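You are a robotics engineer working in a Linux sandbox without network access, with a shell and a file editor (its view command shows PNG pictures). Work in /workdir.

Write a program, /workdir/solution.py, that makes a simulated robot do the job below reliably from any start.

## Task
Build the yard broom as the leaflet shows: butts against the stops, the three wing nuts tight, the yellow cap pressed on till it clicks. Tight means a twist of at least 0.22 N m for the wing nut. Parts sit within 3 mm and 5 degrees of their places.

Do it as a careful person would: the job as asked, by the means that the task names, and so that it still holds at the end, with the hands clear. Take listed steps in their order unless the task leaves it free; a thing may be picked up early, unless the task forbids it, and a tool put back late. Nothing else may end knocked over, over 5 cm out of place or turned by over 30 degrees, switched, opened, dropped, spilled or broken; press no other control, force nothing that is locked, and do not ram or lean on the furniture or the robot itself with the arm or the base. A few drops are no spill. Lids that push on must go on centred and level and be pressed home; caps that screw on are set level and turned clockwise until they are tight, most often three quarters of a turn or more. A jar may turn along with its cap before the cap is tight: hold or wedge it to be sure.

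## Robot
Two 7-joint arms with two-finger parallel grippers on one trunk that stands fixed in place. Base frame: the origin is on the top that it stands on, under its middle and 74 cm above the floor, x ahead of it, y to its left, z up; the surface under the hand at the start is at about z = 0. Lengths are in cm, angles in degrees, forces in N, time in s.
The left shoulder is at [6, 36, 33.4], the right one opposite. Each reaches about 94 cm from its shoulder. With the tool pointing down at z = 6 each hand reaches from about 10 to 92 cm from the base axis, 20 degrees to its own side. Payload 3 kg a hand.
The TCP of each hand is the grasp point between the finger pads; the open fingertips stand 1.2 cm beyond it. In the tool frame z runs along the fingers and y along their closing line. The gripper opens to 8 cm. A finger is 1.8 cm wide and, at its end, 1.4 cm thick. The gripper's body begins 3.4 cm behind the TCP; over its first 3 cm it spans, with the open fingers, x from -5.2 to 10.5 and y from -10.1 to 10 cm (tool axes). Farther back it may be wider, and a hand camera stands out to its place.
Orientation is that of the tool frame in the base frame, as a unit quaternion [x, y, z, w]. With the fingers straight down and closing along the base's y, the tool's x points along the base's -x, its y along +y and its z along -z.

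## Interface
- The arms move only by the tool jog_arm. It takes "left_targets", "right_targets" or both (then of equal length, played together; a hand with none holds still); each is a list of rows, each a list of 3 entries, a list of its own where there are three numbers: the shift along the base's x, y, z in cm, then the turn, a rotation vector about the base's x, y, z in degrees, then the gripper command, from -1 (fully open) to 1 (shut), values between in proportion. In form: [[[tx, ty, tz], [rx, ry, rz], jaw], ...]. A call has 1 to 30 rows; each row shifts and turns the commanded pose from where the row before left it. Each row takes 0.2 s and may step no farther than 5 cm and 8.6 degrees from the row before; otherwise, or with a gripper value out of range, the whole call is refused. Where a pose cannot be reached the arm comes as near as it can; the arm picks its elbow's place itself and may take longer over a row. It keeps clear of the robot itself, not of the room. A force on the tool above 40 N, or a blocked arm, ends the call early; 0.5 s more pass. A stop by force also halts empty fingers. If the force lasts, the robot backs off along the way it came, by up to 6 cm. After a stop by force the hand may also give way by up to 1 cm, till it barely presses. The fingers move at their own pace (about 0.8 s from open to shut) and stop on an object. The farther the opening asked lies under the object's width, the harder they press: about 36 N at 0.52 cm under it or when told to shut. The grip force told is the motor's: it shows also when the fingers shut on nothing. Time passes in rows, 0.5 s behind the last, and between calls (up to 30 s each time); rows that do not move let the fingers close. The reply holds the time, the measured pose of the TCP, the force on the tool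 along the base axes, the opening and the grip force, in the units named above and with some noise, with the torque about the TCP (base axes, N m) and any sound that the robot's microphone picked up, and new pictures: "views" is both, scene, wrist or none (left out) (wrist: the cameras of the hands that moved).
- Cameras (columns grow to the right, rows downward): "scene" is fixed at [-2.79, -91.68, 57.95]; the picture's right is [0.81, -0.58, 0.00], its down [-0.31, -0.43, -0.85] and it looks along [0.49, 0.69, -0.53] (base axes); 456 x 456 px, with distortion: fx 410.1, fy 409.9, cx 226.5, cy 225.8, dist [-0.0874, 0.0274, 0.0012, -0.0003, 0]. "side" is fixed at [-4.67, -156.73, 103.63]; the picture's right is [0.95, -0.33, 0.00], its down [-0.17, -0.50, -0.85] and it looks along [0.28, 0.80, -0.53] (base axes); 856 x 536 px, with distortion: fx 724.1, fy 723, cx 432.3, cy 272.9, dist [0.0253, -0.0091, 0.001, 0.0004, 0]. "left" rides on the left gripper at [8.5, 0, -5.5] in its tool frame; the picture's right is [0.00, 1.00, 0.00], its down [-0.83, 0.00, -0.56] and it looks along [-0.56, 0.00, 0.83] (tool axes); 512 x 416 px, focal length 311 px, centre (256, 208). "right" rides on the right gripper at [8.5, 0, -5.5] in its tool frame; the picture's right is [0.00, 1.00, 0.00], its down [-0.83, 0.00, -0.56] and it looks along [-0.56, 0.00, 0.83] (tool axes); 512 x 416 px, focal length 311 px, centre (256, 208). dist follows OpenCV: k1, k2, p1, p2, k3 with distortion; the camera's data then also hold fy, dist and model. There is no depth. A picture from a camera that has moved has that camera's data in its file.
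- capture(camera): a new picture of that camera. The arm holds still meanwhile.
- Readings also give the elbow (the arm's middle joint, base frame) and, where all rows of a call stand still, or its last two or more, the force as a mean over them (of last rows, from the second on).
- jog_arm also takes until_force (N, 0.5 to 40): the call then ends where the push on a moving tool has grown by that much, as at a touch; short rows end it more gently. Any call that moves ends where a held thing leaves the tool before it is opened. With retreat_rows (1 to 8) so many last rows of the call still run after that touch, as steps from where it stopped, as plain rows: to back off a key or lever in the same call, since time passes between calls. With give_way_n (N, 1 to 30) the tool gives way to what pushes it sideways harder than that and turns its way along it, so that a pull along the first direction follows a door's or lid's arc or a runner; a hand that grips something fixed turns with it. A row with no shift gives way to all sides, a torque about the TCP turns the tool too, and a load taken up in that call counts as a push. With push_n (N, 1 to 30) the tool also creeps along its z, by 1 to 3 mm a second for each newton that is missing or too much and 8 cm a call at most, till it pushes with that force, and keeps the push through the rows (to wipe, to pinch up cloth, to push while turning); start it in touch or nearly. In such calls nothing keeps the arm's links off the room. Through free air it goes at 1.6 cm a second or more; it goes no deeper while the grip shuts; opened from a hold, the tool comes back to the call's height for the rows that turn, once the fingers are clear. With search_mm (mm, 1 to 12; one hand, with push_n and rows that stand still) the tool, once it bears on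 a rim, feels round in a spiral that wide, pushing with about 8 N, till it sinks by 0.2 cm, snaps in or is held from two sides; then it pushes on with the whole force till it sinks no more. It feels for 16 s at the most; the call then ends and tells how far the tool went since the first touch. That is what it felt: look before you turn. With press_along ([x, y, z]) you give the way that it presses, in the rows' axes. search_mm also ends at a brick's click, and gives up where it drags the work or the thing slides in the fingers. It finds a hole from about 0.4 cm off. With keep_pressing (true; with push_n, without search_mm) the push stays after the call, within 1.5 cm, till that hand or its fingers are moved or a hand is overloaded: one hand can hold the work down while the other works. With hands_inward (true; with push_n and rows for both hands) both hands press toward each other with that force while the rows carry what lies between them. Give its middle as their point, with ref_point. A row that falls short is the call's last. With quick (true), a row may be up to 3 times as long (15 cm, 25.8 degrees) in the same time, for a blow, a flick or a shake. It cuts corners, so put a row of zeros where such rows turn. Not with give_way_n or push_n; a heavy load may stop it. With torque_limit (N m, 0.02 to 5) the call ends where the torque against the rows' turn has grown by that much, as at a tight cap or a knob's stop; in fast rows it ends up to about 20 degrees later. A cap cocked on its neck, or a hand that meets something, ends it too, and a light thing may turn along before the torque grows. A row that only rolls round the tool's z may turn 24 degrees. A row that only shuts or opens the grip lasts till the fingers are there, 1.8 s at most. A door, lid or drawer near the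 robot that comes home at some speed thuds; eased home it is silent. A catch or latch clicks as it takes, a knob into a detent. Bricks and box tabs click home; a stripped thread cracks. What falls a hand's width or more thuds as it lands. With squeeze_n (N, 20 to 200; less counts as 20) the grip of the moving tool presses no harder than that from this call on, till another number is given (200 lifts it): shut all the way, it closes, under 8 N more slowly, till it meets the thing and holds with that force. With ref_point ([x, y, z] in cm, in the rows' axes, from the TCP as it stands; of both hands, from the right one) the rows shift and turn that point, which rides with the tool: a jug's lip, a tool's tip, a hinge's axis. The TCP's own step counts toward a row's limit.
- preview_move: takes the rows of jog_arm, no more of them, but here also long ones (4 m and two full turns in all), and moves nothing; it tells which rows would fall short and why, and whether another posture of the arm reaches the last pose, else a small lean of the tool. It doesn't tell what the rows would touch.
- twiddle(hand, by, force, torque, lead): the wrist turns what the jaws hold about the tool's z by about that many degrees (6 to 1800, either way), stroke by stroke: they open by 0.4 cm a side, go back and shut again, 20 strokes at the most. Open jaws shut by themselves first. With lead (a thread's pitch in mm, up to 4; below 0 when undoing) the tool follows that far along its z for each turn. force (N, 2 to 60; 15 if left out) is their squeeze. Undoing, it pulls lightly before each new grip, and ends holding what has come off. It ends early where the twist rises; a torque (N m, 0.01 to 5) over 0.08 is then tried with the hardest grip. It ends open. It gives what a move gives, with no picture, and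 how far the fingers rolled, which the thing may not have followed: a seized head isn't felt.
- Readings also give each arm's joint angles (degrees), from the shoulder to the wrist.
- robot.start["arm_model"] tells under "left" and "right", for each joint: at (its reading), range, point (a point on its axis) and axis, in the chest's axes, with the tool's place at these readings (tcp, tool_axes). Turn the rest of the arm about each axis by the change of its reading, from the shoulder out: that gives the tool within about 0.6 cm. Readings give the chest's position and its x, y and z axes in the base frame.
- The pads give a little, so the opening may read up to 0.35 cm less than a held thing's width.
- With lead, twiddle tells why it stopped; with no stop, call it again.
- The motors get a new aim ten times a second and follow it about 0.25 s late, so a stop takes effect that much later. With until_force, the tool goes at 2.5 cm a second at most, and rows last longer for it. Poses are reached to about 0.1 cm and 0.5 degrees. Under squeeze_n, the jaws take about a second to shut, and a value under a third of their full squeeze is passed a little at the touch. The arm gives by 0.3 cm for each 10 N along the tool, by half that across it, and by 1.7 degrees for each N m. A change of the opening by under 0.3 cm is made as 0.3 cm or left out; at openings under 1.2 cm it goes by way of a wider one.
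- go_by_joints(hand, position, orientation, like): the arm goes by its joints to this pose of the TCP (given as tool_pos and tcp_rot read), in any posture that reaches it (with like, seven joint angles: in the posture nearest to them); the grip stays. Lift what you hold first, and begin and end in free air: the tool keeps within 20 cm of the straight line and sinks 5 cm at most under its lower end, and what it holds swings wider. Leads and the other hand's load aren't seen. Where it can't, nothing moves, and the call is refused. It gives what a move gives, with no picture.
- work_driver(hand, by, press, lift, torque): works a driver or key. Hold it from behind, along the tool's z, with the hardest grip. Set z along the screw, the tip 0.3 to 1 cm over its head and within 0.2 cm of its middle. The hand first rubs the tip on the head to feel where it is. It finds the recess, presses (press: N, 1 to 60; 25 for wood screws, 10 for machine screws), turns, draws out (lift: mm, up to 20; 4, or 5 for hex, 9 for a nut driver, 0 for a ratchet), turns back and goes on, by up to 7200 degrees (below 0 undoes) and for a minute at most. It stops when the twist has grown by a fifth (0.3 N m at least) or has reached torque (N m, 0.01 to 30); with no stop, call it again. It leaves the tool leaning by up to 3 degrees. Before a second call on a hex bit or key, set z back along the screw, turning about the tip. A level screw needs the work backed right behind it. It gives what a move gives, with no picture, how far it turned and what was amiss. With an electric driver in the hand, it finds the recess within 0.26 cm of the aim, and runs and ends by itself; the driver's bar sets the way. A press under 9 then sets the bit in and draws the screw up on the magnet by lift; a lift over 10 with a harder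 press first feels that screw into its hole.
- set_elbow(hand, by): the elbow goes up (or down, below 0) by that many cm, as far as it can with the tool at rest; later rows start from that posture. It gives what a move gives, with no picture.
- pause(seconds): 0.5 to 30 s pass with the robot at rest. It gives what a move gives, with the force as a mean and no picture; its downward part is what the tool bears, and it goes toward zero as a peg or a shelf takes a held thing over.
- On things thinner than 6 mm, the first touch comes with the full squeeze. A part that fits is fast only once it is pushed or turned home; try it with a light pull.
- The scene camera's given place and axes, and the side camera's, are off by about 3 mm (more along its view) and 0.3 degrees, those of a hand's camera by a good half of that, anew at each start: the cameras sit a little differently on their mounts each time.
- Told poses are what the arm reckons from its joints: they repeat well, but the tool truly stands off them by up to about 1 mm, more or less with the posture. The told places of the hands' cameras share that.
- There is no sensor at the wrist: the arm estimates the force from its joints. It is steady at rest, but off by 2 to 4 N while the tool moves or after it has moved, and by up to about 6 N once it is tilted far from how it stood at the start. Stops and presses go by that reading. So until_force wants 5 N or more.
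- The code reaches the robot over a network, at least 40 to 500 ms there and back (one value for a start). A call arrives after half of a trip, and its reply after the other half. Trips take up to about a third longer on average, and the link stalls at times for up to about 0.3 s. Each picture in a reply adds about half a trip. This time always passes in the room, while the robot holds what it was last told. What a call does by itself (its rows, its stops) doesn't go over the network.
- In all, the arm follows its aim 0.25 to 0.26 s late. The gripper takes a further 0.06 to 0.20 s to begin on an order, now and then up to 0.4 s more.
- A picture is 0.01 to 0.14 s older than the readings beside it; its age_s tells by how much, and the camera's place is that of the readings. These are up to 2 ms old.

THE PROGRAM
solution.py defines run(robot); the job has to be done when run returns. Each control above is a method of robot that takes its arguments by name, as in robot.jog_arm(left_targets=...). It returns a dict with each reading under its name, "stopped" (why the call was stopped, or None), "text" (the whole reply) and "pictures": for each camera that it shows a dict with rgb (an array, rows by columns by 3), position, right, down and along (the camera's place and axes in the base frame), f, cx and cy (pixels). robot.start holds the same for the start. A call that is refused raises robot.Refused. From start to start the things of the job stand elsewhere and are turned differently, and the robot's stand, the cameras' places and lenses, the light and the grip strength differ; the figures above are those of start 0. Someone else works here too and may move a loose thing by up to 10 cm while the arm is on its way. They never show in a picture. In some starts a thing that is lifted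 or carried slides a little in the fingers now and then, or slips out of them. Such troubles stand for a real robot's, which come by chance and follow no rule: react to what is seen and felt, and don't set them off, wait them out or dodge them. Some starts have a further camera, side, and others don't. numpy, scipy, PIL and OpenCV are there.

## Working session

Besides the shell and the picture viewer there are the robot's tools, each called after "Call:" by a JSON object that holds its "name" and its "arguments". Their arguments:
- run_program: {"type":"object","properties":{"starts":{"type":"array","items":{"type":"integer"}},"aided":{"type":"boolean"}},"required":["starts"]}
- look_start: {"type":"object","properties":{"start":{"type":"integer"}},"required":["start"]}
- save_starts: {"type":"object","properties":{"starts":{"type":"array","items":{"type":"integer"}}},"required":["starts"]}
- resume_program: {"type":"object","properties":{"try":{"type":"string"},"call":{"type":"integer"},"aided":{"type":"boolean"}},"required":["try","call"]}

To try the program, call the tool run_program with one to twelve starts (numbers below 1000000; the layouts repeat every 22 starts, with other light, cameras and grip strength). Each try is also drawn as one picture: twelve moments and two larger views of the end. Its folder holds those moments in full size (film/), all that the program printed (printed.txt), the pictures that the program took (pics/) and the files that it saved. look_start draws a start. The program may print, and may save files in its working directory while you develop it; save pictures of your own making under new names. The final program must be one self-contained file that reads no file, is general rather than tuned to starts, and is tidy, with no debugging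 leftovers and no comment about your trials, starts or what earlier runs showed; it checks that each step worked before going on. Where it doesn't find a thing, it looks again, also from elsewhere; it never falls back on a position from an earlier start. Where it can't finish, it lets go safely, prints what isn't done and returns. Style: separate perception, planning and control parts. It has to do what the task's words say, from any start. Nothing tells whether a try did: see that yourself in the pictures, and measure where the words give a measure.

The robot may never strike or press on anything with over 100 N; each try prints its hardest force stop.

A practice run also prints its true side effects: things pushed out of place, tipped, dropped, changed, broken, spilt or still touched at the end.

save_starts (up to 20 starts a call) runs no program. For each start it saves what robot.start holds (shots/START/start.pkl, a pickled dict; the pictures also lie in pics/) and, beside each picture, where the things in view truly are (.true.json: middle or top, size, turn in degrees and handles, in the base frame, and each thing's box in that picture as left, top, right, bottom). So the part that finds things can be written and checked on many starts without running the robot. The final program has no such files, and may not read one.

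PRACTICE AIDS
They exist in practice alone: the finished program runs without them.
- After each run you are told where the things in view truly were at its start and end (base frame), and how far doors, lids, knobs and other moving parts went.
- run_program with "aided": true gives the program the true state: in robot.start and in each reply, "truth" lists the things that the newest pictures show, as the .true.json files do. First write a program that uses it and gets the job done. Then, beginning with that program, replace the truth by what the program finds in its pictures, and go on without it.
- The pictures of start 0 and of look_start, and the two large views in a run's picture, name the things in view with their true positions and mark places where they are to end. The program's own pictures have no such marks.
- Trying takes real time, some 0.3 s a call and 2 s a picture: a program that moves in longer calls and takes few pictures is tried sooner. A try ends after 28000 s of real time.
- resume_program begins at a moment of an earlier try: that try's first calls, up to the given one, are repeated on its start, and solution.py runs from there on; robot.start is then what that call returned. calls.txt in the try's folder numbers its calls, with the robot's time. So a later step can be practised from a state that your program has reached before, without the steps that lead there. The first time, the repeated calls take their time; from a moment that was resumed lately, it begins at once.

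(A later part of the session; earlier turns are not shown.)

```bash
cd /workdir && cat src/p00*.py src/p10*.py && sed -n 250,406p src/p30*.py
```

```text
"""Build the yard broom of the leaflet with two arms and their hand cameras.

Lengths are in cm, angles in degrees, forces in N. The file has five parts: the
shapes of the things, perception, planning, control, and the steps of the job.
"""
import contextlib
import copy
import functools
import itertools
from collections import namedtuple

import cv2
import numpy as np
from scipy import ndimage
from scipy.spatial.transform import Rotation

EX, EY, EZ = np.eye(3)


class Trouble(Exception):
    """A step did not work out; the message tells what was seen or felt."""


class NoWay(Trouble):
    """A hand cannot get to where it was sent, and has not set out."""


def unit(v):
    v = np.asarray(v, float)
    return v / np.maximum(np.linalg.norm(v, axis=-1, keepdims=True), 1e-12)


def wrap(angle, period=360.0):
    return (angle + period / 2) % period - period / 2


def heading(v):
    return float(np.degrees(np.arctan2(v[1], v[0])))


def level(yaw):
    """The level unit vector with this heading."""
    return np.array([np.cos(np.radians(yaw)), np.sin(np.radians(yaw)), 0.0])


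def turn(vector):
    """Rotation matrix of a rotation vector in degrees."""
    return cv2.Rodrigues(np.radians(np.asarray(vector, float)))[0]


def turn_vector(matrix):
    return np.degrees(Rotation.from_matrix(matrix).as_rotvec())


def swing(a, b):
    """Rotation matrix of the least turn that takes the unit vector a to b."""
    axis = np.cross(a, b)
    return turn(unit(axis) * np.degrees(np.arctan2(np.linalg.norm(axis), a @ b)))


class Pose:
    """A rigid motion: rotation matrix R, then shift p."""

    def __init__(self, p=(0, 0, 0), R=None):
        self.p = np.array(p, float)
        self.R = np.eye(3) if R is None else np.array(R, float)

    @staticmethod
    def flat(x, y, z, yaw):
        return Pose((x, y, z), turn(yaw * EZ))

    @property
    def yaw(self):
        return heading(self.R[:, 0])

    def __call__(self, points):
        return np.asarray(points, float) @ self.R.T + self.p

    def __matmul__(self, other):
        return Pose(self(other.p), self.R @ other.R)

    def inv(self):
        return Pose(-self.R.T @ self.p, self.R.T)

    def shifted(self, shift):
        return Pose(self.p + shift, self.R)

    def varied(self, change):
        """The pose after a shift change[:3] and a turn change[3:], both in its own axes."""
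        return self @ Pose(change[:3], turn(change[3:6]))


def tool_pose(p, yaw=0.0, pitch=0.0, roll=0.0):
    """Fingers down, the camera looking along yaw; pitch > 0 points the fingers that way too."""
    return Pose(p, turn(yaw * EZ) @ turn(-pitch * EY) @ turn(roll * EX) @ np.diag([-1.0, 1.0, -1.0]))


# ======================================================================================
# Shapes of the things. Each is a function of the eye's place, in the thing's own axes,
# and lists the edges that show from there. The named cue is stronger on an edge's left.
# ======================================================================================

Edge = namedtuple("Edge", "points tangents cue")

# Shell and cover: origin on the underside, x toward the handle.
OUTLINE = np.array([(-7.4, -12), (0.95, -12), (7.4, -2.33), (7.4, 2.33), (0.95, 12), (-7.4, 12)])
STUDS = np.array([(-3.915, 10.61, 0), (-3.915, -10.61, 0), (4.195, 0, 0)])
SHELL_FLOOR, STUD_TOP, THREAD_START, STUD_RADIUS, HOLE_RADIUS = 0.6, 4.8, 4.05, 0.3, 0.35
FAN_CENTRE, FAN_STEP, STOP_RADIUS, STOP_THICK, STOP_TOP = 52.9, 2.37, 53.28, 0.53, 2.19
COVER_THICK, KNOB_X, KNOB_WIDTH, KNOB_TOP = 0.6, -3.915, 2.0, 2.2
# Clamp bar: origin on its top face, y along it. The tray's origin is its middle, x toward the bar.
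BAR_HALF, BAR_THICK, BAR_ON_TRAY = (1.3, 11.8), 0.3, (2.94, 0.0, 2.3)
TRAY_HALF, TRAY_TOP = (4.8, 13.5), 0.8
WASHERS_ON_TRAY = [(-2.7, y, 1.9) for y in (1.5, 6.5, 11.5)]
WASHER_RADIUS, WASHER_THICK = 1.08, 0.2
# Bundle, handle, grip and cap: x along the axis, from the butt, the thick end or the mouth.
BUNDLE_LENGTH, BUTT_RADIUS, TIP_RADIUS, TIE, TIE_RADIUS = 35.0, 0.9, 1.5, (9.5, 11.3), 1.1
HANDLE_LENGTH, HANDLE_STEP, HANDLE_RADIUS, SPIGOT_RADIUS, HANDLE_HOLE, HANDLE_FLAT = 33.0, 20.0, 1.2, 1.0, 3.1, 1.05
GRIP_LENGTH, GRIP_RADIUS = 11.0, 1.47
CAP_BODY, CAP_LENGTH, CAP_RADIUS, CAP_DEPTH = 2.3, 4.3, 1.4, 2.0
# Wing nut: origin on its underside, z along the thread, the wings along x. Lying on both wings, its thread dips.
BOSS_RADIUS, BOSS_HEIGHT, WING_HALF, NUT_DIP = 0.7, 0.9, 0.14, 29.0
WING = np.array([(0.7, 0.3), (1.12, 0.5), (1.7, 1.3), (1.65, 1.7), (1.45, 1.9), (1.2, 1.88), (0.87, 1.74),
                 (0.56, 0.9)])
# The leaflet's board: origin at the middle of its foot, x away from the reader.
LEAFLET_HALF, LEAFLET_LEAN = 21.0, 58.0


def line(a, b, count, cue, margin=0.07):
    a, b = np.array(a, float), np.array(b, float)
    share = np.linspace(margin, 1 - margin, count)[:, None]
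    return Edge(a + share * (b - a), np.tile(unit(b - a), (count, 1)), cue)


def arc(centre, radius, count, cue, start=0.0, end=360.0, e1=EX, e2=EY):
    angle = np.radians(start + (np.arange(count) + 0.5) / count * (end - start))[:, None]
    spoke = np.cos(angle) * e1 + np.sin(angle) * e2
    tangent = np.sign(end - start) * (np.cos(angle) * e2 - np.sin(angle) * e1)
    return Edge(np.asarray(centre) + radius * spoke, tangent, cue)


def polygon(corners, z, spacing, cue):
    """The sides of a level polygon whose corners run anticlockwise."""
    return [line((*a, z), (*b, z), max(3, int(np.linalg.norm(b - a) / spacing)), cue)
            for a, b in zip(corners, np.roll(corners, -1, axis=0))]


def rectangle(half_x, half_y, centre=(0, 0)):
    return np.array([(-1, -1), (1, -1), (1, 1), (-1, 1)]) * (half_x, half_y) + centre


def eye_axes(a, axis, eye):
    """Across the axis: the direction to the eye, the one at right angles, and the distance."""
    toward = eye - a - axis * ((eye - a) @ axis)
    return unit(toward), np.cross(axis, unit(toward)), np.linalg.norm(toward)


def flanks(a, b, radius_a, radius_b, eye, count, cue):
    """The two outlines of a round rod from a to b."""
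    a, b = np.array(a, float), np.array(b, float)
    near, side, distance = eye_axes(a, unit(b - a), eye)
    lean = min(radius_a / max(distance, 1e-6), 0.95)
    right, left = (lean * near + sign * np.sqrt(1 - lean ** 2) * side for sign in (1, -1))
    return [line(a + radius_a * right, b + radius_b * right, count, cue),
            line(b + radius_b * left, a + radius_a * left, count, cue)]


def rod_end(centre, outward, radius, eye, count, cue, spread=60.0):
    """The part of a rod's end that stands against the background."""
    centre = np.array(centre, float)
    near, side, _ = eye_axes(centre, outward, eye)
    if (eye - centre) @ outward > 0:
        return arc(centre, radius, count, cue, -spread, spread, -near, -side)
    return arc(centre, radius, count, cue, spread, -spread, near, side)


def stud_edges(eye, foot):
    edges = []
    for stud in STUDS:
        edges += flanks(stud + foot * EZ, stud + (STUD_TOP - 0.1) * EZ, STUD_RADIUS, STUD_RADIUS,
                        eye, 5, "any")
        edges.append(arc(stud + STUD_TOP * EZ, 0.2, 8, "any"))
    return edges


def stud_shape(eye):
    """The end of one stud, from its top: its grey is warmer than the blue of the cover."""
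    return (flanks(-1.1 * EZ, -0.1 * EZ, STUD_RADIUS, STUD_RADIUS, eye, 5, "warm")
            + [rod_end(-0.1 * EZ, EZ, STUD_RADIUS, eye, 12, "warm", 85)])


def ring_shape(eye):
    """The rim of a washer that lies on the cover."""
    return [arc((0, 0, 0), WASHER_RADIUS, 36, "blue", 360, 0)]


def shell_shape(eye):
    edges = polygon(OUTLINE, SHELL_FLOOR, 0.6, "blue")
    for radius in (STOP_RADIUS, STOP_RADIUS - STOP_THICK):
        edges.append(arc((FAN_CENTRE, 0, STOP_TOP), radius, 24, "any", 171, 189))
    for y in (-1.67, -1.29, 1.29, 1.67):
        edges.append(line((1.25, y, 1.88), (7.17, y, 1.88), 8, "any"))
    return edges + stud_edges(eye, 3.0)


def cover_shape(eye):
    """The holes count only from close by, as in the hand."""
    holes = [arc(stud + COVER_THICK * EZ, HOLE_RADIUS, 12, "dark") for stud in STUDS]
    return polygon(OUTLINE, COVER_THICK, 0.6, "blue") + holes * int(eye[2] < 9)


def bar_shape(eye):
    holes = [arc((0, stud[1], 0), HOLE_RADIUS, 16, "any") for stud in STUDS[:2]]
    return polygon(rectangle(*BAR_HALF), 0.0, 0.35, "any") + holes


def tray_shape(eye):
    """The three sides that the bar does not hide, and the bar."""
    sides = polygon(rectangle(*TRAY_HALF), TRAY_TOP, 0.4, "warm")
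    return sides[:1] + sides[2:] + polygon(rectangle(*BAR_HALF, BAR_ON_TRAY[:2]), BAR_ON_TRAY[2], 0.8, "any")


def washer_shape(eye):
    return [arc(-0.05 * EZ, WASHER_RADIUS, 36, "any"), arc((0, 0, 0), 0.33, 16, "any")]


def bundle_shape(eye):
    """From close by, the stripes of the sticks drown all but the tie. Its ends are less exact than the butt."""
    start, end = TIE[0] * EX, TIE[1] * EX
    close = np.hypot(eye[1], eye[2]) < 8.0
    tie = (flanks(start, end, TIE_RADIUS, TIE_RADIUS, eye, 12 if close else 4, "green")
           + [rod_end(centre, outward, 1.0, eye, 12 if close else 3, "green", 45)
              for centre, outward in ((start, -EX), (end, EX))])
    if close:
        return tie
    return (tie + flanks((0, 0, 0), start, BUTT_RADIUS, BUTT_RADIUS, eye, 16, "warm")
            + flanks(end, BUNDLE_LENGTH * EX, BUTT_RADIUS, TIP_RADIUS - 0.05, eye, 30, "warm")
            + [rod_end((0, 0, 0), -EX, BUTT_RADIUS, eye, 20, "warm")])


def handle_shape(eye):
    step, end = HANDLE_STEP * EX, HANDLE_LENGTH * EX
    hole = arc((HANDLE_HOLE, 0, HANDLE_FLAT), HOLE_RADIUS, 20, "dark")
    return (flanks((0, 0, 0), step, HANDLE_RADIUS, HANDLE_RADIUS, eye, 36, "warm")
            + flanks(step, end, SPIGOT_RADIUS, SPIGOT_RADIUS, eye, 24, "warm")
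            + [rod_end((0, 0, 0), -EX, HANDLE_RADIUS, eye, 8, "warm"), rod_end(end, EX, SPIGOT_RADIUS, eye, 8, "warm")]
            + [hole] * int(eye[2] < 9))


def shaft_shape(eye):
    """The part of the handle that shows between the cover and the grip."""
    return flanks(7.0 * EX, HANDLE_STEP * EX, HANDLE_RADIUS, HANDLE_RADIUS, eye, 30, "warm")


def spigot_shape(eye):
    """The end of the handle, which the grip leaves bare."""
    start, end = (HANDLE_LENGTH - CAP_DEPTH + 0.2) * EX, HANDLE_LENGTH * EX
    return flanks(start, end, SPIGOT_RADIUS, SPIGOT_RADIUS, eye, 14, "warm") + [rod_end(end, EX, SPIGOT_RADIUS, eye, 14, "warm")]


def grip_shape(eye):
    end = GRIP_LENGTH * EX
    return (flanks((0, 0, 0), end, GRIP_RADIUS, GRIP_RADIUS, eye, 24, "dark")
            + [rod_end((0, 0, 0), -EX, GRIP_RADIUS, eye, 12, "dark", 70),
               rod_end(end, EX, GRIP_RADIUS, eye, 12, "dark", 70)])


def cap_shape(eye):
    end = CAP_BODY * EX
    shoulder = rod_end(end, EX, CAP_RADIUS, eye, 12, "yellow", 85)
    beside_loop = np.r_[0:4, 8:12]
    return (flanks((0, 0, 0), end, CAP_RADIUS, CAP_RADIUS, eye, 10, "yellow")
            + [rod_end((0, 0, 0), -EX, CAP_RADIUS, eye, 16, "yellow", 75),
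               Edge(shoulder.points[beside_loop], shoulder.tangents[beside_loop], "yellow")])


def nut_shape(eye):
    top = BOSS_HEIGHT * EZ
    edges = flanks((0, 0, 0), top, BOSS_RADIUS, BOSS_RADIUS, eye, 4, "any")
    edges.append(rod_end((0, 0, 0), -EZ, BOSS_RADIUS, eye, 8, "any"))
    if unit(eye)[2] > 0.4:
        edges += [arc(top, BOSS_RADIUS, 20, "any"), arc(top, 0.36, 12, "any")]
    else:
        edges.append(rod_end(top, EZ, BOSS_RADIUS, eye, 6, "any", 45))
    for side in (1, -1):
        for (xa, za), (xb, zb) in zip(WING, WING[1:]):
            count = max(1, int(np.hypot(xb - xa, zb - za) / 0.16))
            rim_shows = unit(eye) @ unit((side * (zb - za), 0, xa - xb)) > 0.45
            for y in (WING_HALF, -WING_HALF) if rim_shows else (np.copysign(WING_HALF, eye[1]),):
                edges.append(line((side * xa, y, za), (side * xb, y, zb), count, "any", 0.5 / count))
    return edges


def leaflet_shape(eye):
    foot, up = LEAFLET_HALF * EY, 12.0 * (turn(-LEAFLET_LEAN * EY) @ EX)
    return [line(foot, -foot, 40, "light"), line(-foot, up - foot, 14, "light"),
            line(up + foot, foot, 14, "light")]


def pads_shape(opening):
    """The black finger pads as the hand's own camera sees them, in the tool's axes."""
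    sides = [((0.85, 0.1, 0.942), (0.85, 0.8, 0.942), 8), ((0.896, 0.94, 0.8), (0.896, 0.94, -0.45), 14),
             ((0.55, 0.842, -0.56), (-0.65, 0.842, -0.56), 10),
             ((-0.85, 0.75, -0.592), (-0.85, 0.15, -0.592), 8), ((-0.85, 0.006, -0.5), (-0.85, 0.006, -0.05), 6)]
    out, mirror = opening / 2 * EY, np.array([1, -1, 1])
    return ([line(b + out, a + out, count, "dark") for a, b, count in sides]
            + [line((a + out) * mirror, (b + out) * mirror, count, "dark") for a, b, count in sides])
            yellow = view.mask("yellow")
            scores.append(((yellow & inside).sum() - (yellow & near & ~(inside | allowed)).sum()) / inside.sum())
    return np.mean(scores) if scores else 0.0


def find_caps(views):
    top, fits = TopView(views, CAP_RADIUS, 0.25), []
    for cell in top.peaks(cv2.blur(top.evidence("yellow"), (9, 9)), 0.3, 5.0, 4):
        middle = top.points[cell]
        tries = [fit_pose(cap_shape, standing(middle * (1, 1, 0)), views, (0.02, 0.5, 0.5, 0, 0, 0))]
        tries += [fit_pose(cap_shape, Pose(middle, turn(yaw * EZ)) @ Pose(-1.4 * EX), views, (0.5, 0.5, 0.02, 0, 0, 15))
                  for yaw in range(0, 360, 30)]
        fits.append(max(tries, key=lambda fit: fit.share + 3 * cap_overlap(fit.pose, views)))
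    return good(fits, 0.5)[:1]


def specks(view):
    """How much a picture varies both ways, round each pixel that has no colour."""
    shade = cv2.GaussianBlur(np.log(view.cue("light") + 15), (0, 0), 1.0)
    across, down = cv2.Scharr(shade, -1, 1, 0) / 32, cv2.Scharr(shade, -1, 0, 1) / 32
    coloured = view.mask("blue") | view.mask("green") | view.mask("yellow")
    grey = cv2.erode(view.clear & ~coloured, np.ones((5, 5))) * cv2.dilate(view.mask("plain"), np.ones((3, 3)))
    spread = 0.8 * view.focal / view.eye.p[2]
    a, b, c = (cv2.GaussianBlur(product * grey, (0, 0), spread) for product in (across ** 2, across * down, down ** 2))
    return np.sqrt(np.maximum((a + c) / 2 - np.hypot((a - c) / 2, b), 0) * spread / 6)


def find_specks(views, vacant):
    """Spots where small metal parts may lie, the likeliest first; vacant tells which points count."""
    top = TopView(views, 1.0, 0.3)
    scores = top.mean(specks)
    likely = scores > 0.012
    scores[likely] *= vacant(top.points[likely])
    scores *= scores >= cv2.dilate(scores, np.ones((7, 7)))
    return [top.points[cell] for cell in top.peaks(scores, 0.012, 2.5, 8)]


def find_blots(views, cover):
    """Spots where something that is not blue lies on the cover, which is at this pose."""
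    top = TopView(views, cover.p[2] + COVER_THICK + 0.3, 0.2)
    scores = cv2.blur(np.float32((top.evidence("blue") < 0) & within(OUTLINE * 0.98, cover.inv()(top.points))), (7, 7))
    return [top.points[cell] for cell in top.peaks(scores, 0.45, 2.0, 6)]


def likeness(shape, fit, core, views):
    """A fit of a metal part, its share weighed by how well the edges' directions agree and its core is grey."""
    agreement = np.mean([edge_scores(shape, fit.pose, view, [(0, 0, 0)], 1.5)[0] for view in views])
    return fit._replace(share=(fit.share + agreement) / 2 * share_of("plain", fit.pose(core), views))


def fit_nut(spot, floor, views):
    """The best fit of a nut that stands or lies near this spot, on a floor of this height."""
    spot, yaws, aslant = (*spot[:2], floor), range(0, 360, 15), (0.2, 0.05, 0.2, 2, 6, 8)
    rests = [([Pose.flat(*spot, yaw) for yaw in range(0, 180, 6)], (0.2, 0.2, 0.02, 0, 0, 6)),
             ([lying_nut(spot, yaw, 0, roll) for yaw in yaws for roll in (-16, 0, 16)], aslant),
             ([lying_nut(spot, yaw, NUT_DIP) for yaw in yaws], (0.2, 0.1, 0.2, 1, 6, 3))]
    core = [(side * x, y, z) for side in (1, -1) for x, y, z in
            ((0.35, 0.35, 0.85), (0.35, -0.35, 0.85), (0.9, 0, 0.8), (1.1, 0, 1.1), (1.3, 0, 1.4), (1.3, 0, 1.7))]
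    fits = [likeness(nut_shape, fit_pose(nut_shape, guess, views, slack, FINE), core, views) for poses, slack in rests
            for guess in search_pose(nut_shape, poses, views, level_shifts(1.4, 0.1), keep=4)]
    best = max(fits, key=lambda fit: fit.share - 0.06 * (fit.pose.R[2, 2] < -0.25))
    return best._replace(pose=nut_rest(best.pose, floor))


def fit_washer(spot, floor, views):
    """The best fit of a washer near this spot: on a floor of this height, on a rest of the tray, or leaning."""
    flat = [Pose((*spot[:2], z)) for z in (floor + WASHER_THICK, max(floor + WASHER_THICK, WASHERS_ON_TRAY[0][2]))]
    tilted = [Pose((*spot[:2], floor + 0.15 + np.sin(np.radians(tilt))), turn(yaw * EZ) @ turn(tilt * EY))
              for tilt in (22, 40) for yaw in range(0, 360, 30)]
    core, best = arc((0, 0, 0), 0.75, 12, "").points, Fit(flat[0], 0.0, 0.0)
    for poses, slack in ((flat, (0.3, 0.3, 0.02, 0, 0, 0)), (tilted, (0.3, 0.3, 0.1, 6, 6, 0))):
        for guess in search_pose(washer_shape, poses, views, level_shifts(1.4, 0.1), keep=2) if best.share < 0.62 else ():
            fit = likeness(washer_shape, fit_pose(washer_shape, guess, views, slack, FINE), core, views)
            best = max(best, fit, key=lambda fit: fit.share)
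    return best


def fit_from_above(shape, point, view):
    """The best fit of a small round shape near this point."""
    guesses = search_pose(shape, [Pose(point)], [view], level_shifts(0.8, 0.05), 2.0)
    return best_fit(shape, guesses, [view], (0.2, 0.2, 0.3, 0, 0, 0), reaches=FINE)


def first_wood(pose, xs, z, view):
    """The x, in the axes of this pose, from which on a ridge at the height z shows as wood."""
    ridge = pose([[(x, y, z) for y in (-0.3, 0, 0.3)] for x in xs])
    wood = view.sample(np.float32(view.mask("warm")), view.project(ridge)).mean(1)
    return xs[np.argmax(np.cumsum((wood - 0.5)[::-1])[::-1])]


def butt_gap(pose, view):
    """How far a bundle lies from this pose against the stop; None if it does not show in that groove."""
    if not view.shows(view.project(pose([(x, y, 0) for x in (-1, 6) for y in (-1.3, 1.3)]))).all():
        return None
    butt = first_wood(pose, np.arange(-2.0, 5.0, 0.05), 0.8, view)
    fit = fit_pose(bundle_shape, pose @ Pose(butt * EX), [view], (0.2, 0.3, 0.05, 0, 0.2, 1), (6, 4, 3, 2, 1.5))
    gap, aside, _ = pose.inv()(fit.pose.p)
    return gap if fit.share > 0.3 and abs(aside) < 0.4 and -0.3 < gap < 4.0 else None


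def fit_spigot(handle, view):
    """The best fit of the handle, which can have swung about its stud, to a view of its end."""
    guesses = search_pose(spigot_shape, [handle], [view], level_shifts(1.5, 0.05) @ handle.R.T * (1, 1, 0), 2.0)
    end = fit_pose(spigot_shape, guesses[0], [view], (0.3, 0.3, 0.15, 0, 0, 0), (9, 6, 4, 3, 2, 1.5))
    tip, along = end.pose(HANDLE_LENGTH * EX), unit(end.pose(HANDLE_LENGTH * EX) - handle.p)
    return end._replace(pose=Pose(tip, swing(handle.R[:, 0], along) @ handle.R) @ Pose(-HANDLE_LENGTH * EX))


def handle_swing(head, view):
    """The angle by which the handle has swung about its stud in a head at this pose."""
    pivot = head @ Pose(STUDS[2] + (SHELL_FLOOR + HANDLE_FLAT) * EZ)
    poses = [pivot @ Pose.flat(0, 0, 0, yaw) @ Pose(-HANDLE_HOLE * EX) for yaw in np.arange(-4, 4.1, 0.25)]
    guess, = search_pose(shaft_shape, poses, [view], np.zeros((1, 3)))
    fit = fit_pose(shaft_shape, guess, [view], (0, 0.05, 0.3, 0, 0, 2), FINE, Pose(pivot.p, guess.R))
    if fit.share < 0.4:
        raise Trouble("the handle does not show in the head")
    return wrap(fit.pose.yaw - head.yaw)


def fit_on_handle(shape, seat, view):
    """The best fit of a grip or cap that has been started on the handle, and is to go on to this seat."""
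    guesses = search_pose(shape, [seat], [view], np.outer(np.arange(-0.5, 12.5, 0.1), seat.R[:, 0]), 2.0)
    return best_fit(shape, guesses, [view], (0.3, 0.3, 0.1, 0, 0, 1))


def grip_gap(handle, view):
    """How far the grip is from home, by the wood that it leaves bare at the handle's end."""
    gaps = np.arange(-1.0, CAP_DEPTH - 0.1, 0.05)
    return first_wood(handle @ Pose((HANDLE_STEP + GRIP_LENGTH) * EX), gaps, SPIGOT_RADIUS + 0.2, view)


def wing_yaw(point, view):
    """The heading of the wings of a nut that stands at this point."""
    guesses = search_pose(nut_shape, [Pose(point, turn(yaw * EZ)) for yaw in range(0, 180, 4)], [view],
                          level_shifts(0.1, 0.1), keep=3)
    return best_fit(nut_shape, guesses, [view], (0.1, 0.1, 0.1, 0, 0, 4), reaches=FINE).pose.yaw


def find_leaflets(views):
    """The leaflet stands beyond the parts: first the line of its foot, then its place along that."""
    top = TopView(views, 0.0)
    feet = top.matches([("pale", rectangle(1.0, 15.0, (1.0, 0)), rectangle(2.0, 15.0))], range(-20, 21, 2), 0.25, 12)
    fits = []
    for foot in [foot for foot in feet if foot.p[0] > 45][:3]:
        foot = fit_pose(leaflet_shape, foot, views, (1, 0, 0, 0, 0, 3)).pose
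        foot, = search_pose(leaflet_shape, [foot], views, np.outer(np.arange(-25, 25, 0.2), foot.R[:, 1]), 2.0)
        fits.append(fit_pose(leaflet_shape, foot, views, ON_TABLE))
    return good(fits, 0.35)[:1]


def find_wall(views, beyond):
    """The y at which the table ends on the left: where the pictures grow lighter all along x."""
    top = TopView(views, 0.0)
    rise = top.mean(lambda view: np.roll(view.cue("light"), -4, 1) / (np.roll(view.cue("light"), 4, 1) + 1) - 1)
    xs, ys = top.points[0, :, 0], top.points[:, 0, 1]
    rise = np.abs(np.median(rise[:, (xs > 25) & (xs < 75)], axis=1)) * (ys > beyond)
    return ys[np.argmax(rise)] - 1.5 if rise.max() > 0.08 else beyond + 6.0
```

```bash
cd /workdir && cat src/p20*.py; cat dev/hooks.py; cat dev/full.py dev/nonut.py dev/ck.py dev/tl.py
```

```text
# ======================================================================================
# Perception
# ======================================================================================

CAMERA_MOUNT = Pose((8.5, 0, -5.5), turn(-34.2 * EY) @ turn(90 * EZ))

Fit = namedtuple("Fit", "pose share ends")


class Camera:
    """What is known of one hand camera: how it sits off its told place, and its colour cast."""

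    def __init__(self):
        self.offset = Pose()
        self.gains = np.ones(3, np.float32)


class View:
    """One picture of a hand camera, with the poses of the camera and of its tool."""

    def __init__(self, picture, camera, opening):
        u, _, vt = np.linalg.svd(np.column_stack([picture[k] for k in ("right", "down", "along")]))
        told = Pose(picture["position"], u @ vt)
        self.tool = told @ CAMERA_MOUNT.inv()
        self.eye = told @ camera.offset
        self.rgb = np.asarray(picture["rgb"], np.float32) * camera.gains
        self.focal = picture["f"]
        self.centre = np.array([picture["cx"], picture["cy"]]) - 0.5
        self.opening = opening
        self.clear = np.ones(self.rgb.shape[:2], np.uint8)
        self._cues = {}
        self._hide_fingers()

    def _hide_fingers(self):
        rings = [(1.0, 0.95, -0.06, 1.5), (-0.65, 1.0, -0.06, 1.6), (-0.65, 1.0, 0.7, 1.6), (-4.0, 1.3, 0.2, 3.0)]
        for side in (1, -1):
            for pair in (rings[:2], rings[2:]):
                self.hide(self.tool([(sx * half, side * (self.opening / 2 + y), z)
                                     for z, half, *ys in pair for y in ys for sx in (1, -1)]))

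    def outline(self, corners):
        """The pixels that the convex body with these corners covers."""
        hull = cv2.convexHull(np.clip(self.project(corners) * 8, -30000, 30000).astype(np.int32))
        return cv2.fillConvexPoly(np.zeros_like(self.clear), hull, 1, shift=3)

    def hide(self, corners):
        """Leave out of account whatever lies behind the body with these corners."""
        self.clear &= 1 - cv2.dilate(self.outline(corners), np.ones((5, 5)))

    def project(self, points):
        local = (np.asarray(points, float) - self.eye.p) @ self.eye.R
        return local[..., :2] / np.maximum(local[..., 2:], 0.05) * self.focal + self.centre

    def on_level(self, pixels, z):
        """Where the rays of these pixels meet the height z."""
        flat = (np.asarray(pixels, float) - self.centre) / self.focal
        rays = np.concatenate([flat, np.ones_like(flat[..., :1])], -1) @ self.eye.R.T
        return self.eye.p + rays * (z - self.eye.p[2]) / np.minimum(rays[..., 2:], -1e-3)

    def sample(self, image, pixels, mode=cv2.INTER_LINEAR):
        shape = pixels.shape[:-1]
        flat = np.clip(pixels, -1e4, 1e4).astype(np.float32).reshape(-1, 2)
        grid = np.concatenate([flat, np.zeros((-len(flat) % 1024, 2), np.float32)]).reshape(-1, 1024, 2)
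        values = cv2.remap(image, grid, None, mode, borderMode=cv2.BORDER_REPLICATE)
        return values.reshape(-1, *image.shape[2:])[:len(flat)].reshape(*shape, *image.shape[2:])

    def shows(self, pixels, border=3):
        far = np.array(self.clear.shape[::-1]) - 1 - border
        inside = np.all((pixels >= border) & (pixels <= far), axis=-1)
        return inside & (self.sample(self.clear, pixels, cv2.INTER_NEAREST) > 0)

    def cue(self, name):
        """The picture as one number a pixel (three for "any") that marks a kind of surface."""
        if name not in self._cues:
            red, green, blue = np.moveaxis(self.rgb, -1, 0)
            self._cues[name] = np.ascontiguousarray({
                "any": lambda: self.rgb * 0.58,
                "light": lambda: self.rgb.mean(-1),
                "dark": lambda: -self.rgb.mean(-1),
                "blue": lambda: blue - red,
                "warm": lambda: 90 * np.log((red + 20) / (blue + 20)),
                "green": lambda: 1.5 * green - red - 0.5 * blue,
                "yellow": lambda: (red + green) / 2 - blue,
            }[name](), np.float32)
        return self._cues[name]

    def mask(self, colour):
        """The pixels that have the colour of a kind of thing."""
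        if "mask " + colour not in self._cues:
            red, green, blue = np.moveaxis(np.log(cv2.GaussianBlur(self.rgb, (0, 0), 0.8) + 6), -1, 0)
            self._cues["mask " + colour] = (self.clear & {
                "blue": lambda: blue - red > 0.5,
                "green": lambda: (green - red > 0.15) & (green - blue > 0.3),
                "yellow": lambda: (green - blue > 0.72) & (red - green < 0.33) & (red - green > -0.1),
                "warm": lambda: (red - blue > 0.17) & (red - green > 0.02),
                "brown": lambda: (red - blue > 0.42) & (red - green > 0.23),
                "plain": lambda: red - blue < 0.17,
                "pale": lambda: (np.abs(red - blue) < 0.17) & (green > np.median(green) + 0.2),
                "dusky": lambda: (np.abs(red - blue + 0.15) < 0.4) & (green < np.percentile(green, 70) - 0.45),
                "black": lambda: (np.abs(red - blue) < 0.5) & (green < np.percentile(green, 70) - 0.75),
            }[colour]()).astype(np.uint8)
        return self._cues["mask " + colour]


def gather(edges):
    """One array each for the points, the tangents and the cues of a list of edges."""
    return (np.vstack([e.points for e in edges]), np.vstack([e.tangents for e in edges]),
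            np.concatenate([[e.cue] * len(e.points) for e in edges]))


def image_normals(view, points, tangents):
    """The pixels of edge points, and the unit normals there that point to the cue's side."""
    pixels = view.project(points)
    along = unit(view.project(points + 0.01 * tangents) - pixels)
    return pixels, along[..., ::-1] * (1, -1)


def edge_offsets(view, pixels, normals, cue, reach):
    """How far along its normal each point's edge lies in the picture, and how strong it is."""
    steps = np.arange(-reach - 2.0, reach + 2.01, 0.5)
    spots = (pixels[:, None, None] + steps[:, None, None] * normals[:, None, None]
             + np.array([-1.0, 0, 1])[:, None] * (normals[:, ::-1] * (1, -1))[:, None, None])
    profile = view.sample(view.cue(cue), spots, cv2.INTER_CUBIC).mean(2)
    slope = 2 * ndimage.gaussian_filter1d(profile, 1.5, axis=1, order=1)
    if slope.ndim == 3:
        slope = np.linalg.norm(slope, axis=-1)
    before, here, after = slope[:, :-2], slope[:, 1:-1], slope[:, 2:]
    peaks = np.where((here >= before) & (here > after), here, 0) * np.exp(-0.7 * (steps[1:-1] / reach) ** 2)
    row, best = np.arange(len(pixels)), np.argmax(peaks, 1)
    before, here, after = before[row, best], here[row, best], after[row, best]
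    fine = 0.25 * (before - after) / np.minimum(before - 2 * here + after, -1e-6)
    return steps[best + 1] + np.clip(fine, -0.5, 0.5), np.where(peaks[row, best] > 0, here, 0)


def match_edges(shape, pose, view, reach):
    """Per edge point that shows: its offset, its strength, and the offset's gain per change of pose."""
    points, tangents, cues = gather(shape(pose.inv()(view.eye.p)))
    pixels, normals = image_normals(view, pose(points), tangents @ pose.R.T)
    keep = view.shows(pixels)
    points, cues, pixels, normals = points[keep], cues[keep], pixels[keep], normals[keep]
    offsets, strengths = np.zeros((2, len(points)))
    for cue in set(cues):
        mine = cues == cue
        offsets[mine], strengths[mine] = edge_offsets(view, pixels[mine], normals[mine], cue, reach)
    local = (pose(points) - view.eye.p) @ view.eye.R
    slant = -np.sum(normals * local[:, :2], 1) / local[:, 2]
    per_shift = (np.column_stack([normals, slant]) * view.focal / local[:, 2:]) @ view.eye.R.T @ pose.R
    return offsets, strengths, np.hstack([per_shift, np.radians(np.cross(points, per_shift))])


def fit_pose(shape, guess, views, slack, reaches=(8, 5, 3, 2, 1.5), axes=None):
    """Move a shape from a guessed pose till its edges lie on those of the pictures.

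    slack tells how far it may stray along and about the x, y and z of axes (its own, if
    none are given). The fit also tells what share of the edges was met: of all, and of those
    that fix the shape along that x.
    """
    axes = guess if axes is None else axes
    held = axes.inv() @ guess
    lever = np.cross(np.eye(3), held.p).T * np.pi / 180
    basis = np.block([[held.R.T, held.R.T @ lever], [np.zeros((3, 3)), held.R.T]]) * np.asarray(slack, float)
    state, pose = np.zeros(6), guess
    for reach in reaches:
        offsets, strengths, gains = map(np.concatenate, zip(*(match_edges(shape, pose, v, reach) for v in views)))
        if len(offsets) < 8:
            return Fit(pose, 0.0, 0.0)
        crosswise = np.greater(*np.abs(held.R[:2] @ gains[:, :3].T))
        trust, gains, step = np.clip((strengths - 1.5) / 4, 0, 1), gains @ basis, np.zeros(6)
        for scale in reach * np.array([1.0, 0.6, 0.4, 0.3, 0.25, 0.25]):
            weights = trust / (1 + ((offsets - gains @ step) / scale) ** 2) ** 2
            step = np.linalg.solve(gains.T * weights @ gains + np.eye(6), gains.T @ (weights * offsets) - state)
        state += step
        pose = axes.varied(state * slack) @ held
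    met = (np.abs(offsets - gains @ step) < 1.0) & (strengths > 2.5)
    return Fit(pose, float(met.mean()), float(met[crosswise].mean()) if crosswise.sum() > 3 else 0.3)


def edge_scores(shape, pose, view, shifts, blur):
    """How well a shape's edges are met (0 to 1) for each of many small shifts of one pose."""
    points, tangents, cues = gather(shape(pose.inv()(view.eye.p)))
    pixels, normals = image_normals(view, pose(points), tangents @ pose.R.T)
    pixels = view.project(pose(points) + np.asarray(shifts)[:, None])
    votes = np.zeros(pixels.shape[:2])
    for cue in set(cues):
        mine = cues == cue
        slopes = view.sample(gradient(view, "light" if cue == "any" else cue, blur), pixels[:, mine])
        across = np.sum(slopes * normals[mine], -1) / np.sqrt(np.sum(slopes ** 2, -1) + (5.0 / blur) ** 2)
        votes[:, mine] = 1.5 * across ** 2 - 0.5 if cue == "any" else across * np.abs(across)
    shown = view.shows(pixels)
    return (votes * shown).sum(1) / np.maximum(shown.sum(1), 0.6 * len(points))


def gradient(view, cue, blur):
    key = f"slope {cue} {blur}"
    if key not in view._cues:
        smooth = cv2.GaussianBlur(view.cue(cue), (0, 0), blur)
        view._cues[key] = np.dstack([cv2.Scharr(smooth, -1, 1, 0), cv2.Scharr(smooth, -1, 0, 1)]) / 32
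    return view._cues[key]


def level_shifts(span, step):
    ticks = np.arange(-int(span / step), int(span / step) + 1) * step
    return np.array([(x, y, 0) for x in ticks for y in ticks])


def search_pose(shape, poses, views, shifts, blur=1.5, keep=1):
    """The best few of all these poses under all these shifts."""
    found = []
    for pose in poses:
        scores = sum(edge_scores(shape, pose, view, shifts, blur) for view in views)
        found.append((scores.max(), pose.shifted(shifts[np.argmax(scores)])))
    return [pose for _, pose in sorted(found, key=lambda item: -item[0])[:keep]]


def best_fit(shape, guesses, views, slack, **options):
    return max((fit_pose(shape, guess, views, slack, **options) for guess in guesses), key=lambda fit: fit.share)


def calibrate(camera, pictures, opening):
    """Take a camera's colour cast from the grey table, and its place from the finger pads."""
    camera.offset, camera.gains = Pose(), np.ones(3, np.float32)
    views = [View(picture, camera, opening) for picture in pictures]
    pixels = np.vstack([view.rgb[view.clear > 0][::7] for view in views]) + 1
    tint = np.median(pixels / pixels.mean(1, keepdims=True), axis=0)
    camera.gains = (1 / tint).astype(np.float32)
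    for view in views:
        view.eye = Pose()
        view.clear[:] = 1
    pads = lambda eye: pads_shape(opening)
    shifts, fits = level_shifts(0.64, 0.04), []
    for depth in (-0.5, -0.25, 0.0, 0.25, 0.5):
        tool, = search_pose(pads, [CAMERA_MOUNT.inv().shifted(depth * EZ)], views, shifts, 2.5)
        fits.append(fit_pose(pads, tool, views, (0.3, 0.3, 0.3, 0, 0, 0.2), (6, 4, 3, 2, 1.5, 1.5), Pose(tool.p)))
    best = max(fits, key=lambda fit: fit.share)
    if best.share > 0.5:
        camera.offset = CAMERA_MOUNT.inv() @ best.pose.inv()
    return best.share


# ---------------- dev hooks (not in the final program) ----------------
import sys, pickle, time, os, traceback
np.set_printoptions(precision=2, suppress=True, linewidth=220)
_log = open('log.txt', 'w', buffering=1)
_out = sys.stdout
def log(*a): print(*a, file=_log)
def fp(p): return f'({p.p[0]:.2f},{p.p[1]:.2f},{p.p[2]:.2f} y{p.yaw:.1f} t{np.degrees(np.arcsin(np.clip(p.R[2,0],-1,1))):.1f},{np.degrees(np.arcsin(np.clip(p.R[2,1],-1,1))):.1f})'
def swivel(r, h):
    sh = np.array([6, 36 if h == 'left' else -36, 33.4]); z = Rotation.from_quat(r[h + '_tcp_rot']).as_matrix()[:, 2]
    hub = np.array(r[h + '_tool_pos']) - 20.7 * z - sh
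    return float(np.cross(EZ, unit(hub * (1, 1, 0))) @ (np.array(r[h + '_elbow']) - sh))
class Spy:
    def __init__(s, robot, n0=0): s.r = robot; s.n = n0; s.start = robot.start; s.Refused = robot.Refused
    def __getattr__(s, name):
        f = getattr(s.r, name)
        def call(**kw):
            r = f(**kw); s.n += 1; s.last = r
            hs = [h for h in ('left', 'right') if h + '_targets' in kw or kw.get('hand') == h]
            opts = {k: v for k, v in kw.items() if not k.endswith('_targets')}
            if name == 'preview_move':
                short = [r.get(h + ' hand would fall short') for h in hs]
                if any(short): log(f'  #{s.n} preview', hs, str(short)[:160])
                return r
            t = ''
            for h in hs:
                q = Rotation.from_matrix(Rotation.from_quat(r[h + '_tcp_rot']).as_matrix() * (-1, 1, -1)).as_euler('ZYX', degrees=True) * (1, -1, 1)
                t += f" {h[0].upper()}{len(kw.get(h + '_targets', []))} {np.array(r[h + '_tool_pos'])} {np.round(q, 1)} F{np.array(r[h + '_wrist_force'])} Mz{r[h + '_moment'][2]} w{r[h + '_width']} e{swivel(r, h):.0f}"
            extra = {k: v for k, v in r.items() if not k.startswith(('left', 'right', 'chest')) and k not in ('text', 'clock', 'pictures', 'stopped', 'truth')}
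            log(f"  #{s.n} {r['clock']:.1f}{'' if name == 'jog_arm' else ' ' + name}{t}", opts or '', r['stopped'] or '', extra or '')
            return r
        return call
_views = []
_look = Hand.look
def _spy_look(self):
    v = _look(self); v.n = self.robot.n
    P = dict(self.reply['pictures'][self.side]); P['rgb'] = np.asarray(P['rgb'], np.uint8)
    P.update(hand=self.side, width=self.width, offset=(self.camera.offset.p, self.camera.offset.R), gains=self.camera.gains, truth=self.reply.get('truth'))
    if SAVE_VIEWS: pickle.dump(P, open(f'v{v.n:04d}.pkl', 'wb'))
    return v
SAVE_VIEWS = True
Hand.look = _spy_look
KINDS = {k.name: k for k in list(globals().values()) if isinstance(k, Kind)}
class _P(pickle.Pickler):
    def persistent_id(s, o):
        if isinstance(o, Kind): return ('kind', o.name)
        if isinstance(o, Spy): return ('robot',)
        if isinstance(o, type) and o.__name__ in globals() and globals()[o.__name__] is o and o.__module__ == Pose.__module__: return ('class', o.__name__)
def save_state(job, name):
    rep = {h: h.reply for h in job.hands}
    for h in job.hands: h.reply = None
    _P(open(f'ck_{name}.pkl', 'wb')).dump(job)
    for h in job.hands: h.reply = rep[h]
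    log(f'== checkpoint {name} at call {job.hands[0].robot.n}')
    open('ck.txt', 'a').write(f'{name} {job.hands[0].robot.n}\n')
def load_state(robot, run, name):
    n = [int(l.split()[1]) for l in open(f'/workdir/runs/{run}/ck.txt') if l.split()[0] == name][-1]
    spy = Spy(robot, n)
    class U(pickle.Unpickler):
        def persistent_load(s, pid): return KINDS[pid[1]] if pid[0] == 'kind' else spy if pid[0] == 'robot' else globals()[pid[1]]
    job = U(open(f'/workdir/runs/{run}/ck_{name}.pkl', 'rb')).load()
    for h in job.hands: h.read(robot.start)
    return job
_survey = Handler.survey
def _spy_survey(self, tour):
    pics = []; _pic = Hand.picture
    def pic(h):
        P = _pic(h); Q = dict(P); Q['rgb'] = np.asarray(Q['rgb'], np.uint8); Q.update(hand=h.side, width=h.width); pics.append(Q); return P
    Hand.picture = pic
    try: return _survey(self, tour)
    finally:
        Hand.picture = _pic
        k0 = len([f for f in os.listdir('.') if f.startswith('sv')])
        for k, Q in enumerate(pics): pickle.dump(Q, open(f'sv{k0 + k}.pkl', 'wb'))
Handler.survey = _spy_survey
def dump_shop(w, name='shop.pkl'):
    pickle.dump(([(t.kind.name, t.pose.p, t.pose.R) for t in w.parts], [(t.kind.name, t.pose.p, t.pose.R) for t in w.fixtures]), open(name, 'wb'))
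def checkpoint(job):
    save_state(job, f'p{job.progress():g}'); log('cpu', round(time.process_time()))
def guarded(job, **kw):
    try: job.work(**kw); print('done' if not job.undone() else 'paused')
    except Exception:
        traceback.print_exc(file=_log); print('FAILED', traceback.format_exc()[-250:]); save_state(job, 'fail')
_run = run
MOST_TROUBLES = 6
def run(robot):
    job, t0 = Job(Spy(robot)), time.time()
    guarded(job, until=lambda: time.time() - t0 > 60 * 125)
    try: job.stand_down()
    except Exception: traceback.print_exc(file=_log); print('STAND DOWN FAILED')
    if job.undone(): print(job.undone())
    log('END', job.undone(), 'cpu', round(time.process_time()), 'wall min', round((time.time() - t0) / 60))
_run = run
MOST_TROUBLES = 6
def _fit_nut(self, way):
    nut = way.thing
    self.shop.fixtures.append(Thing(Kind("spare", NUT.solids), nut.pose))
    nut.seat, nut.home = way.seat, True
    nut.pose = self.shop.site @ nut.seat
    log('SKIPPED NUT')
def _turn_tight(self, hand, nut):
    if not getattr(self, 'peeked', 0) > 2:
        self.peeked = getattr(self, 'peeked', 0) + 1
        middle, hand.opening = hand.arm.mid_yaw(nut.pose.p), WING_CLEARANCE
        spot, view = self.sight_stud(hand, nut.seat, middle + 45)
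        stance = np.r_[spot, nut.seat.p[2] + NUT_GRIP, middle + 60, 0, 0]
        self.travel(hand, raised(stance, LIFT + 1), [stance, stance - (0, 0, 0, 150, 0, 0)])
    return 0
Job.fit_nut, Job.turn_tight = _fit_nut, _turn_tight
def run(robot):
    job, t0 = Job(Spy(robot)), time.time()
    guarded(job, until=lambda: time.time() - t0 > 60 * 50)
    try: job.stand_down()
    except Exception: traceback.print_exc(file=_log); print('STAND DOWN FAILED')
    if job.undone(): print(job.undone())
    log('END', job.undone(), 'cpu', round(time.process_time()), 'wall min', round((time.time() - t0) / 60))
"""Load a checkpoint offline."""
import sys; sys.path.insert(0,'/workdir/dev')
from tl import *
import prog
prog.log=lambda *a:None; prog.fp=f
KINDS={k.name:k for k in vars(prog).values() if isinstance(k,Kind)}
def ck(run,name):
    class U(pickle.Unpickler):
        def persistent_load(s,pid): return KINDS[pid[1]] if pid[0]=='kind' else None if pid[0]=='robot' else getattr(prog,pid[1])
        def find_class(s,m,n):
            return getattr(prog,n) if hasattr(prog,n) and not m.startswith(('numpy','scipy','builtins','collections')) else super().find_class(m,n)
    return U(open(sorted(glob.glob(f'/workdir/runs/{run}*'))[0]+f'/ck_{name}.pkl','rb')).load()
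import sys; sys.path.insert(0,'/workdir/dev')
from prog import *
import prog, pickle, glob, time
from vis import L, mont
np.set_printoptions(precision=3,suppress=True,linewidth=200)
def draw(view,items,sc=1,box=None,gain=1.0):
    im=np.clip(view.rgb*gain,0,255).astype(np.uint8)
    im[view.clear==0]//=2
    if sc!=1: im=cv2.resize(im,None,fx=sc,fy=sc,interpolation=cv2.INTER_CUBIC)
    for k,(shape,pose) in enumerate(items):
        pts=gather(shape(pose.inv()(view.eye.p)))[0]
        for u,v in view.project(pose(pts)):
            if abs(u)<3000 and abs(v)<3000:
                if sc>1: cv2.circle(im,(int((u+.5)*sc),int((v+.5)*sc)),1,[(255,0,0),(0,255,0),(255,0,255)][k%3],-1)
                elif 0<=u<511 and 0<=v<415: im[int(v+.5),int(u+.5)]=[(255,0,0),(0,255,0),(255,0,255)][k%3]
    if box is not None:
        b=[max(int(x*sc),0) for x in box]; im=im[b[1]:b[3],b[0]:b[2]]
    return im
def around(view,p,r): 
    u,v=view.project(p); u=np.clip(u,r,512-r); v=np.clip(v,r,416-r); return (u-r,v-r,u+r,v+r)
def survey_views(run):
    Ps=[L(run,f'sv{k}') for k in range(8)]; cams={h:Camera() for h in('left','right')}
    for h in cams: calibrate(cams[h],[P for P in Ps if P['hand']==h],8.0)
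    return [View(P,cams[P['hand']],8.0) for P in Ps]
RUNS=[f'005_start{s}' for s in (1,2,3,6,7,10,12,16)]
f=lambda p:f'({p.p[0]:.2f},{p.p[1]:.2f},{p.p[2]:.2f} y{p.yaw:.1f} t{np.degrees(np.arcsin(p.R[2,0])):.1f},{np.degrees(np.arcsin(np.clip(p.R[2,1],-1,1))):.1f})'
_c={}
def closeup(name,run='004_start0'):
    P=L(run,name); h=P['hand']
    if (run,h) not in _c:
        c=Camera(); calibrate(c,[pickle.load(open(f'/workdir/shots/{run.split("start")[1]}/start.pkl','rb'))['pictures'][h]],8.0); _c[run,h]=c
    return View(P,_c[run,h],P['width'])
def V(run,n):
    run=sorted(glob.glob(f'/workdir/runs/{run}*'))[0]; P=pickle.load(open(f'{run}/v{n:04d}.pkl','rb'))
    c=Camera(); c.offset=Pose(*P['offset']); c.gains=P['gains']; v=View(P,c,P['width']); v.truth=P.get('truth'); return v
def raw(v,gain=1.0): return np.clip(v.rgb*gain,0,255).astype(np.uint8)
```

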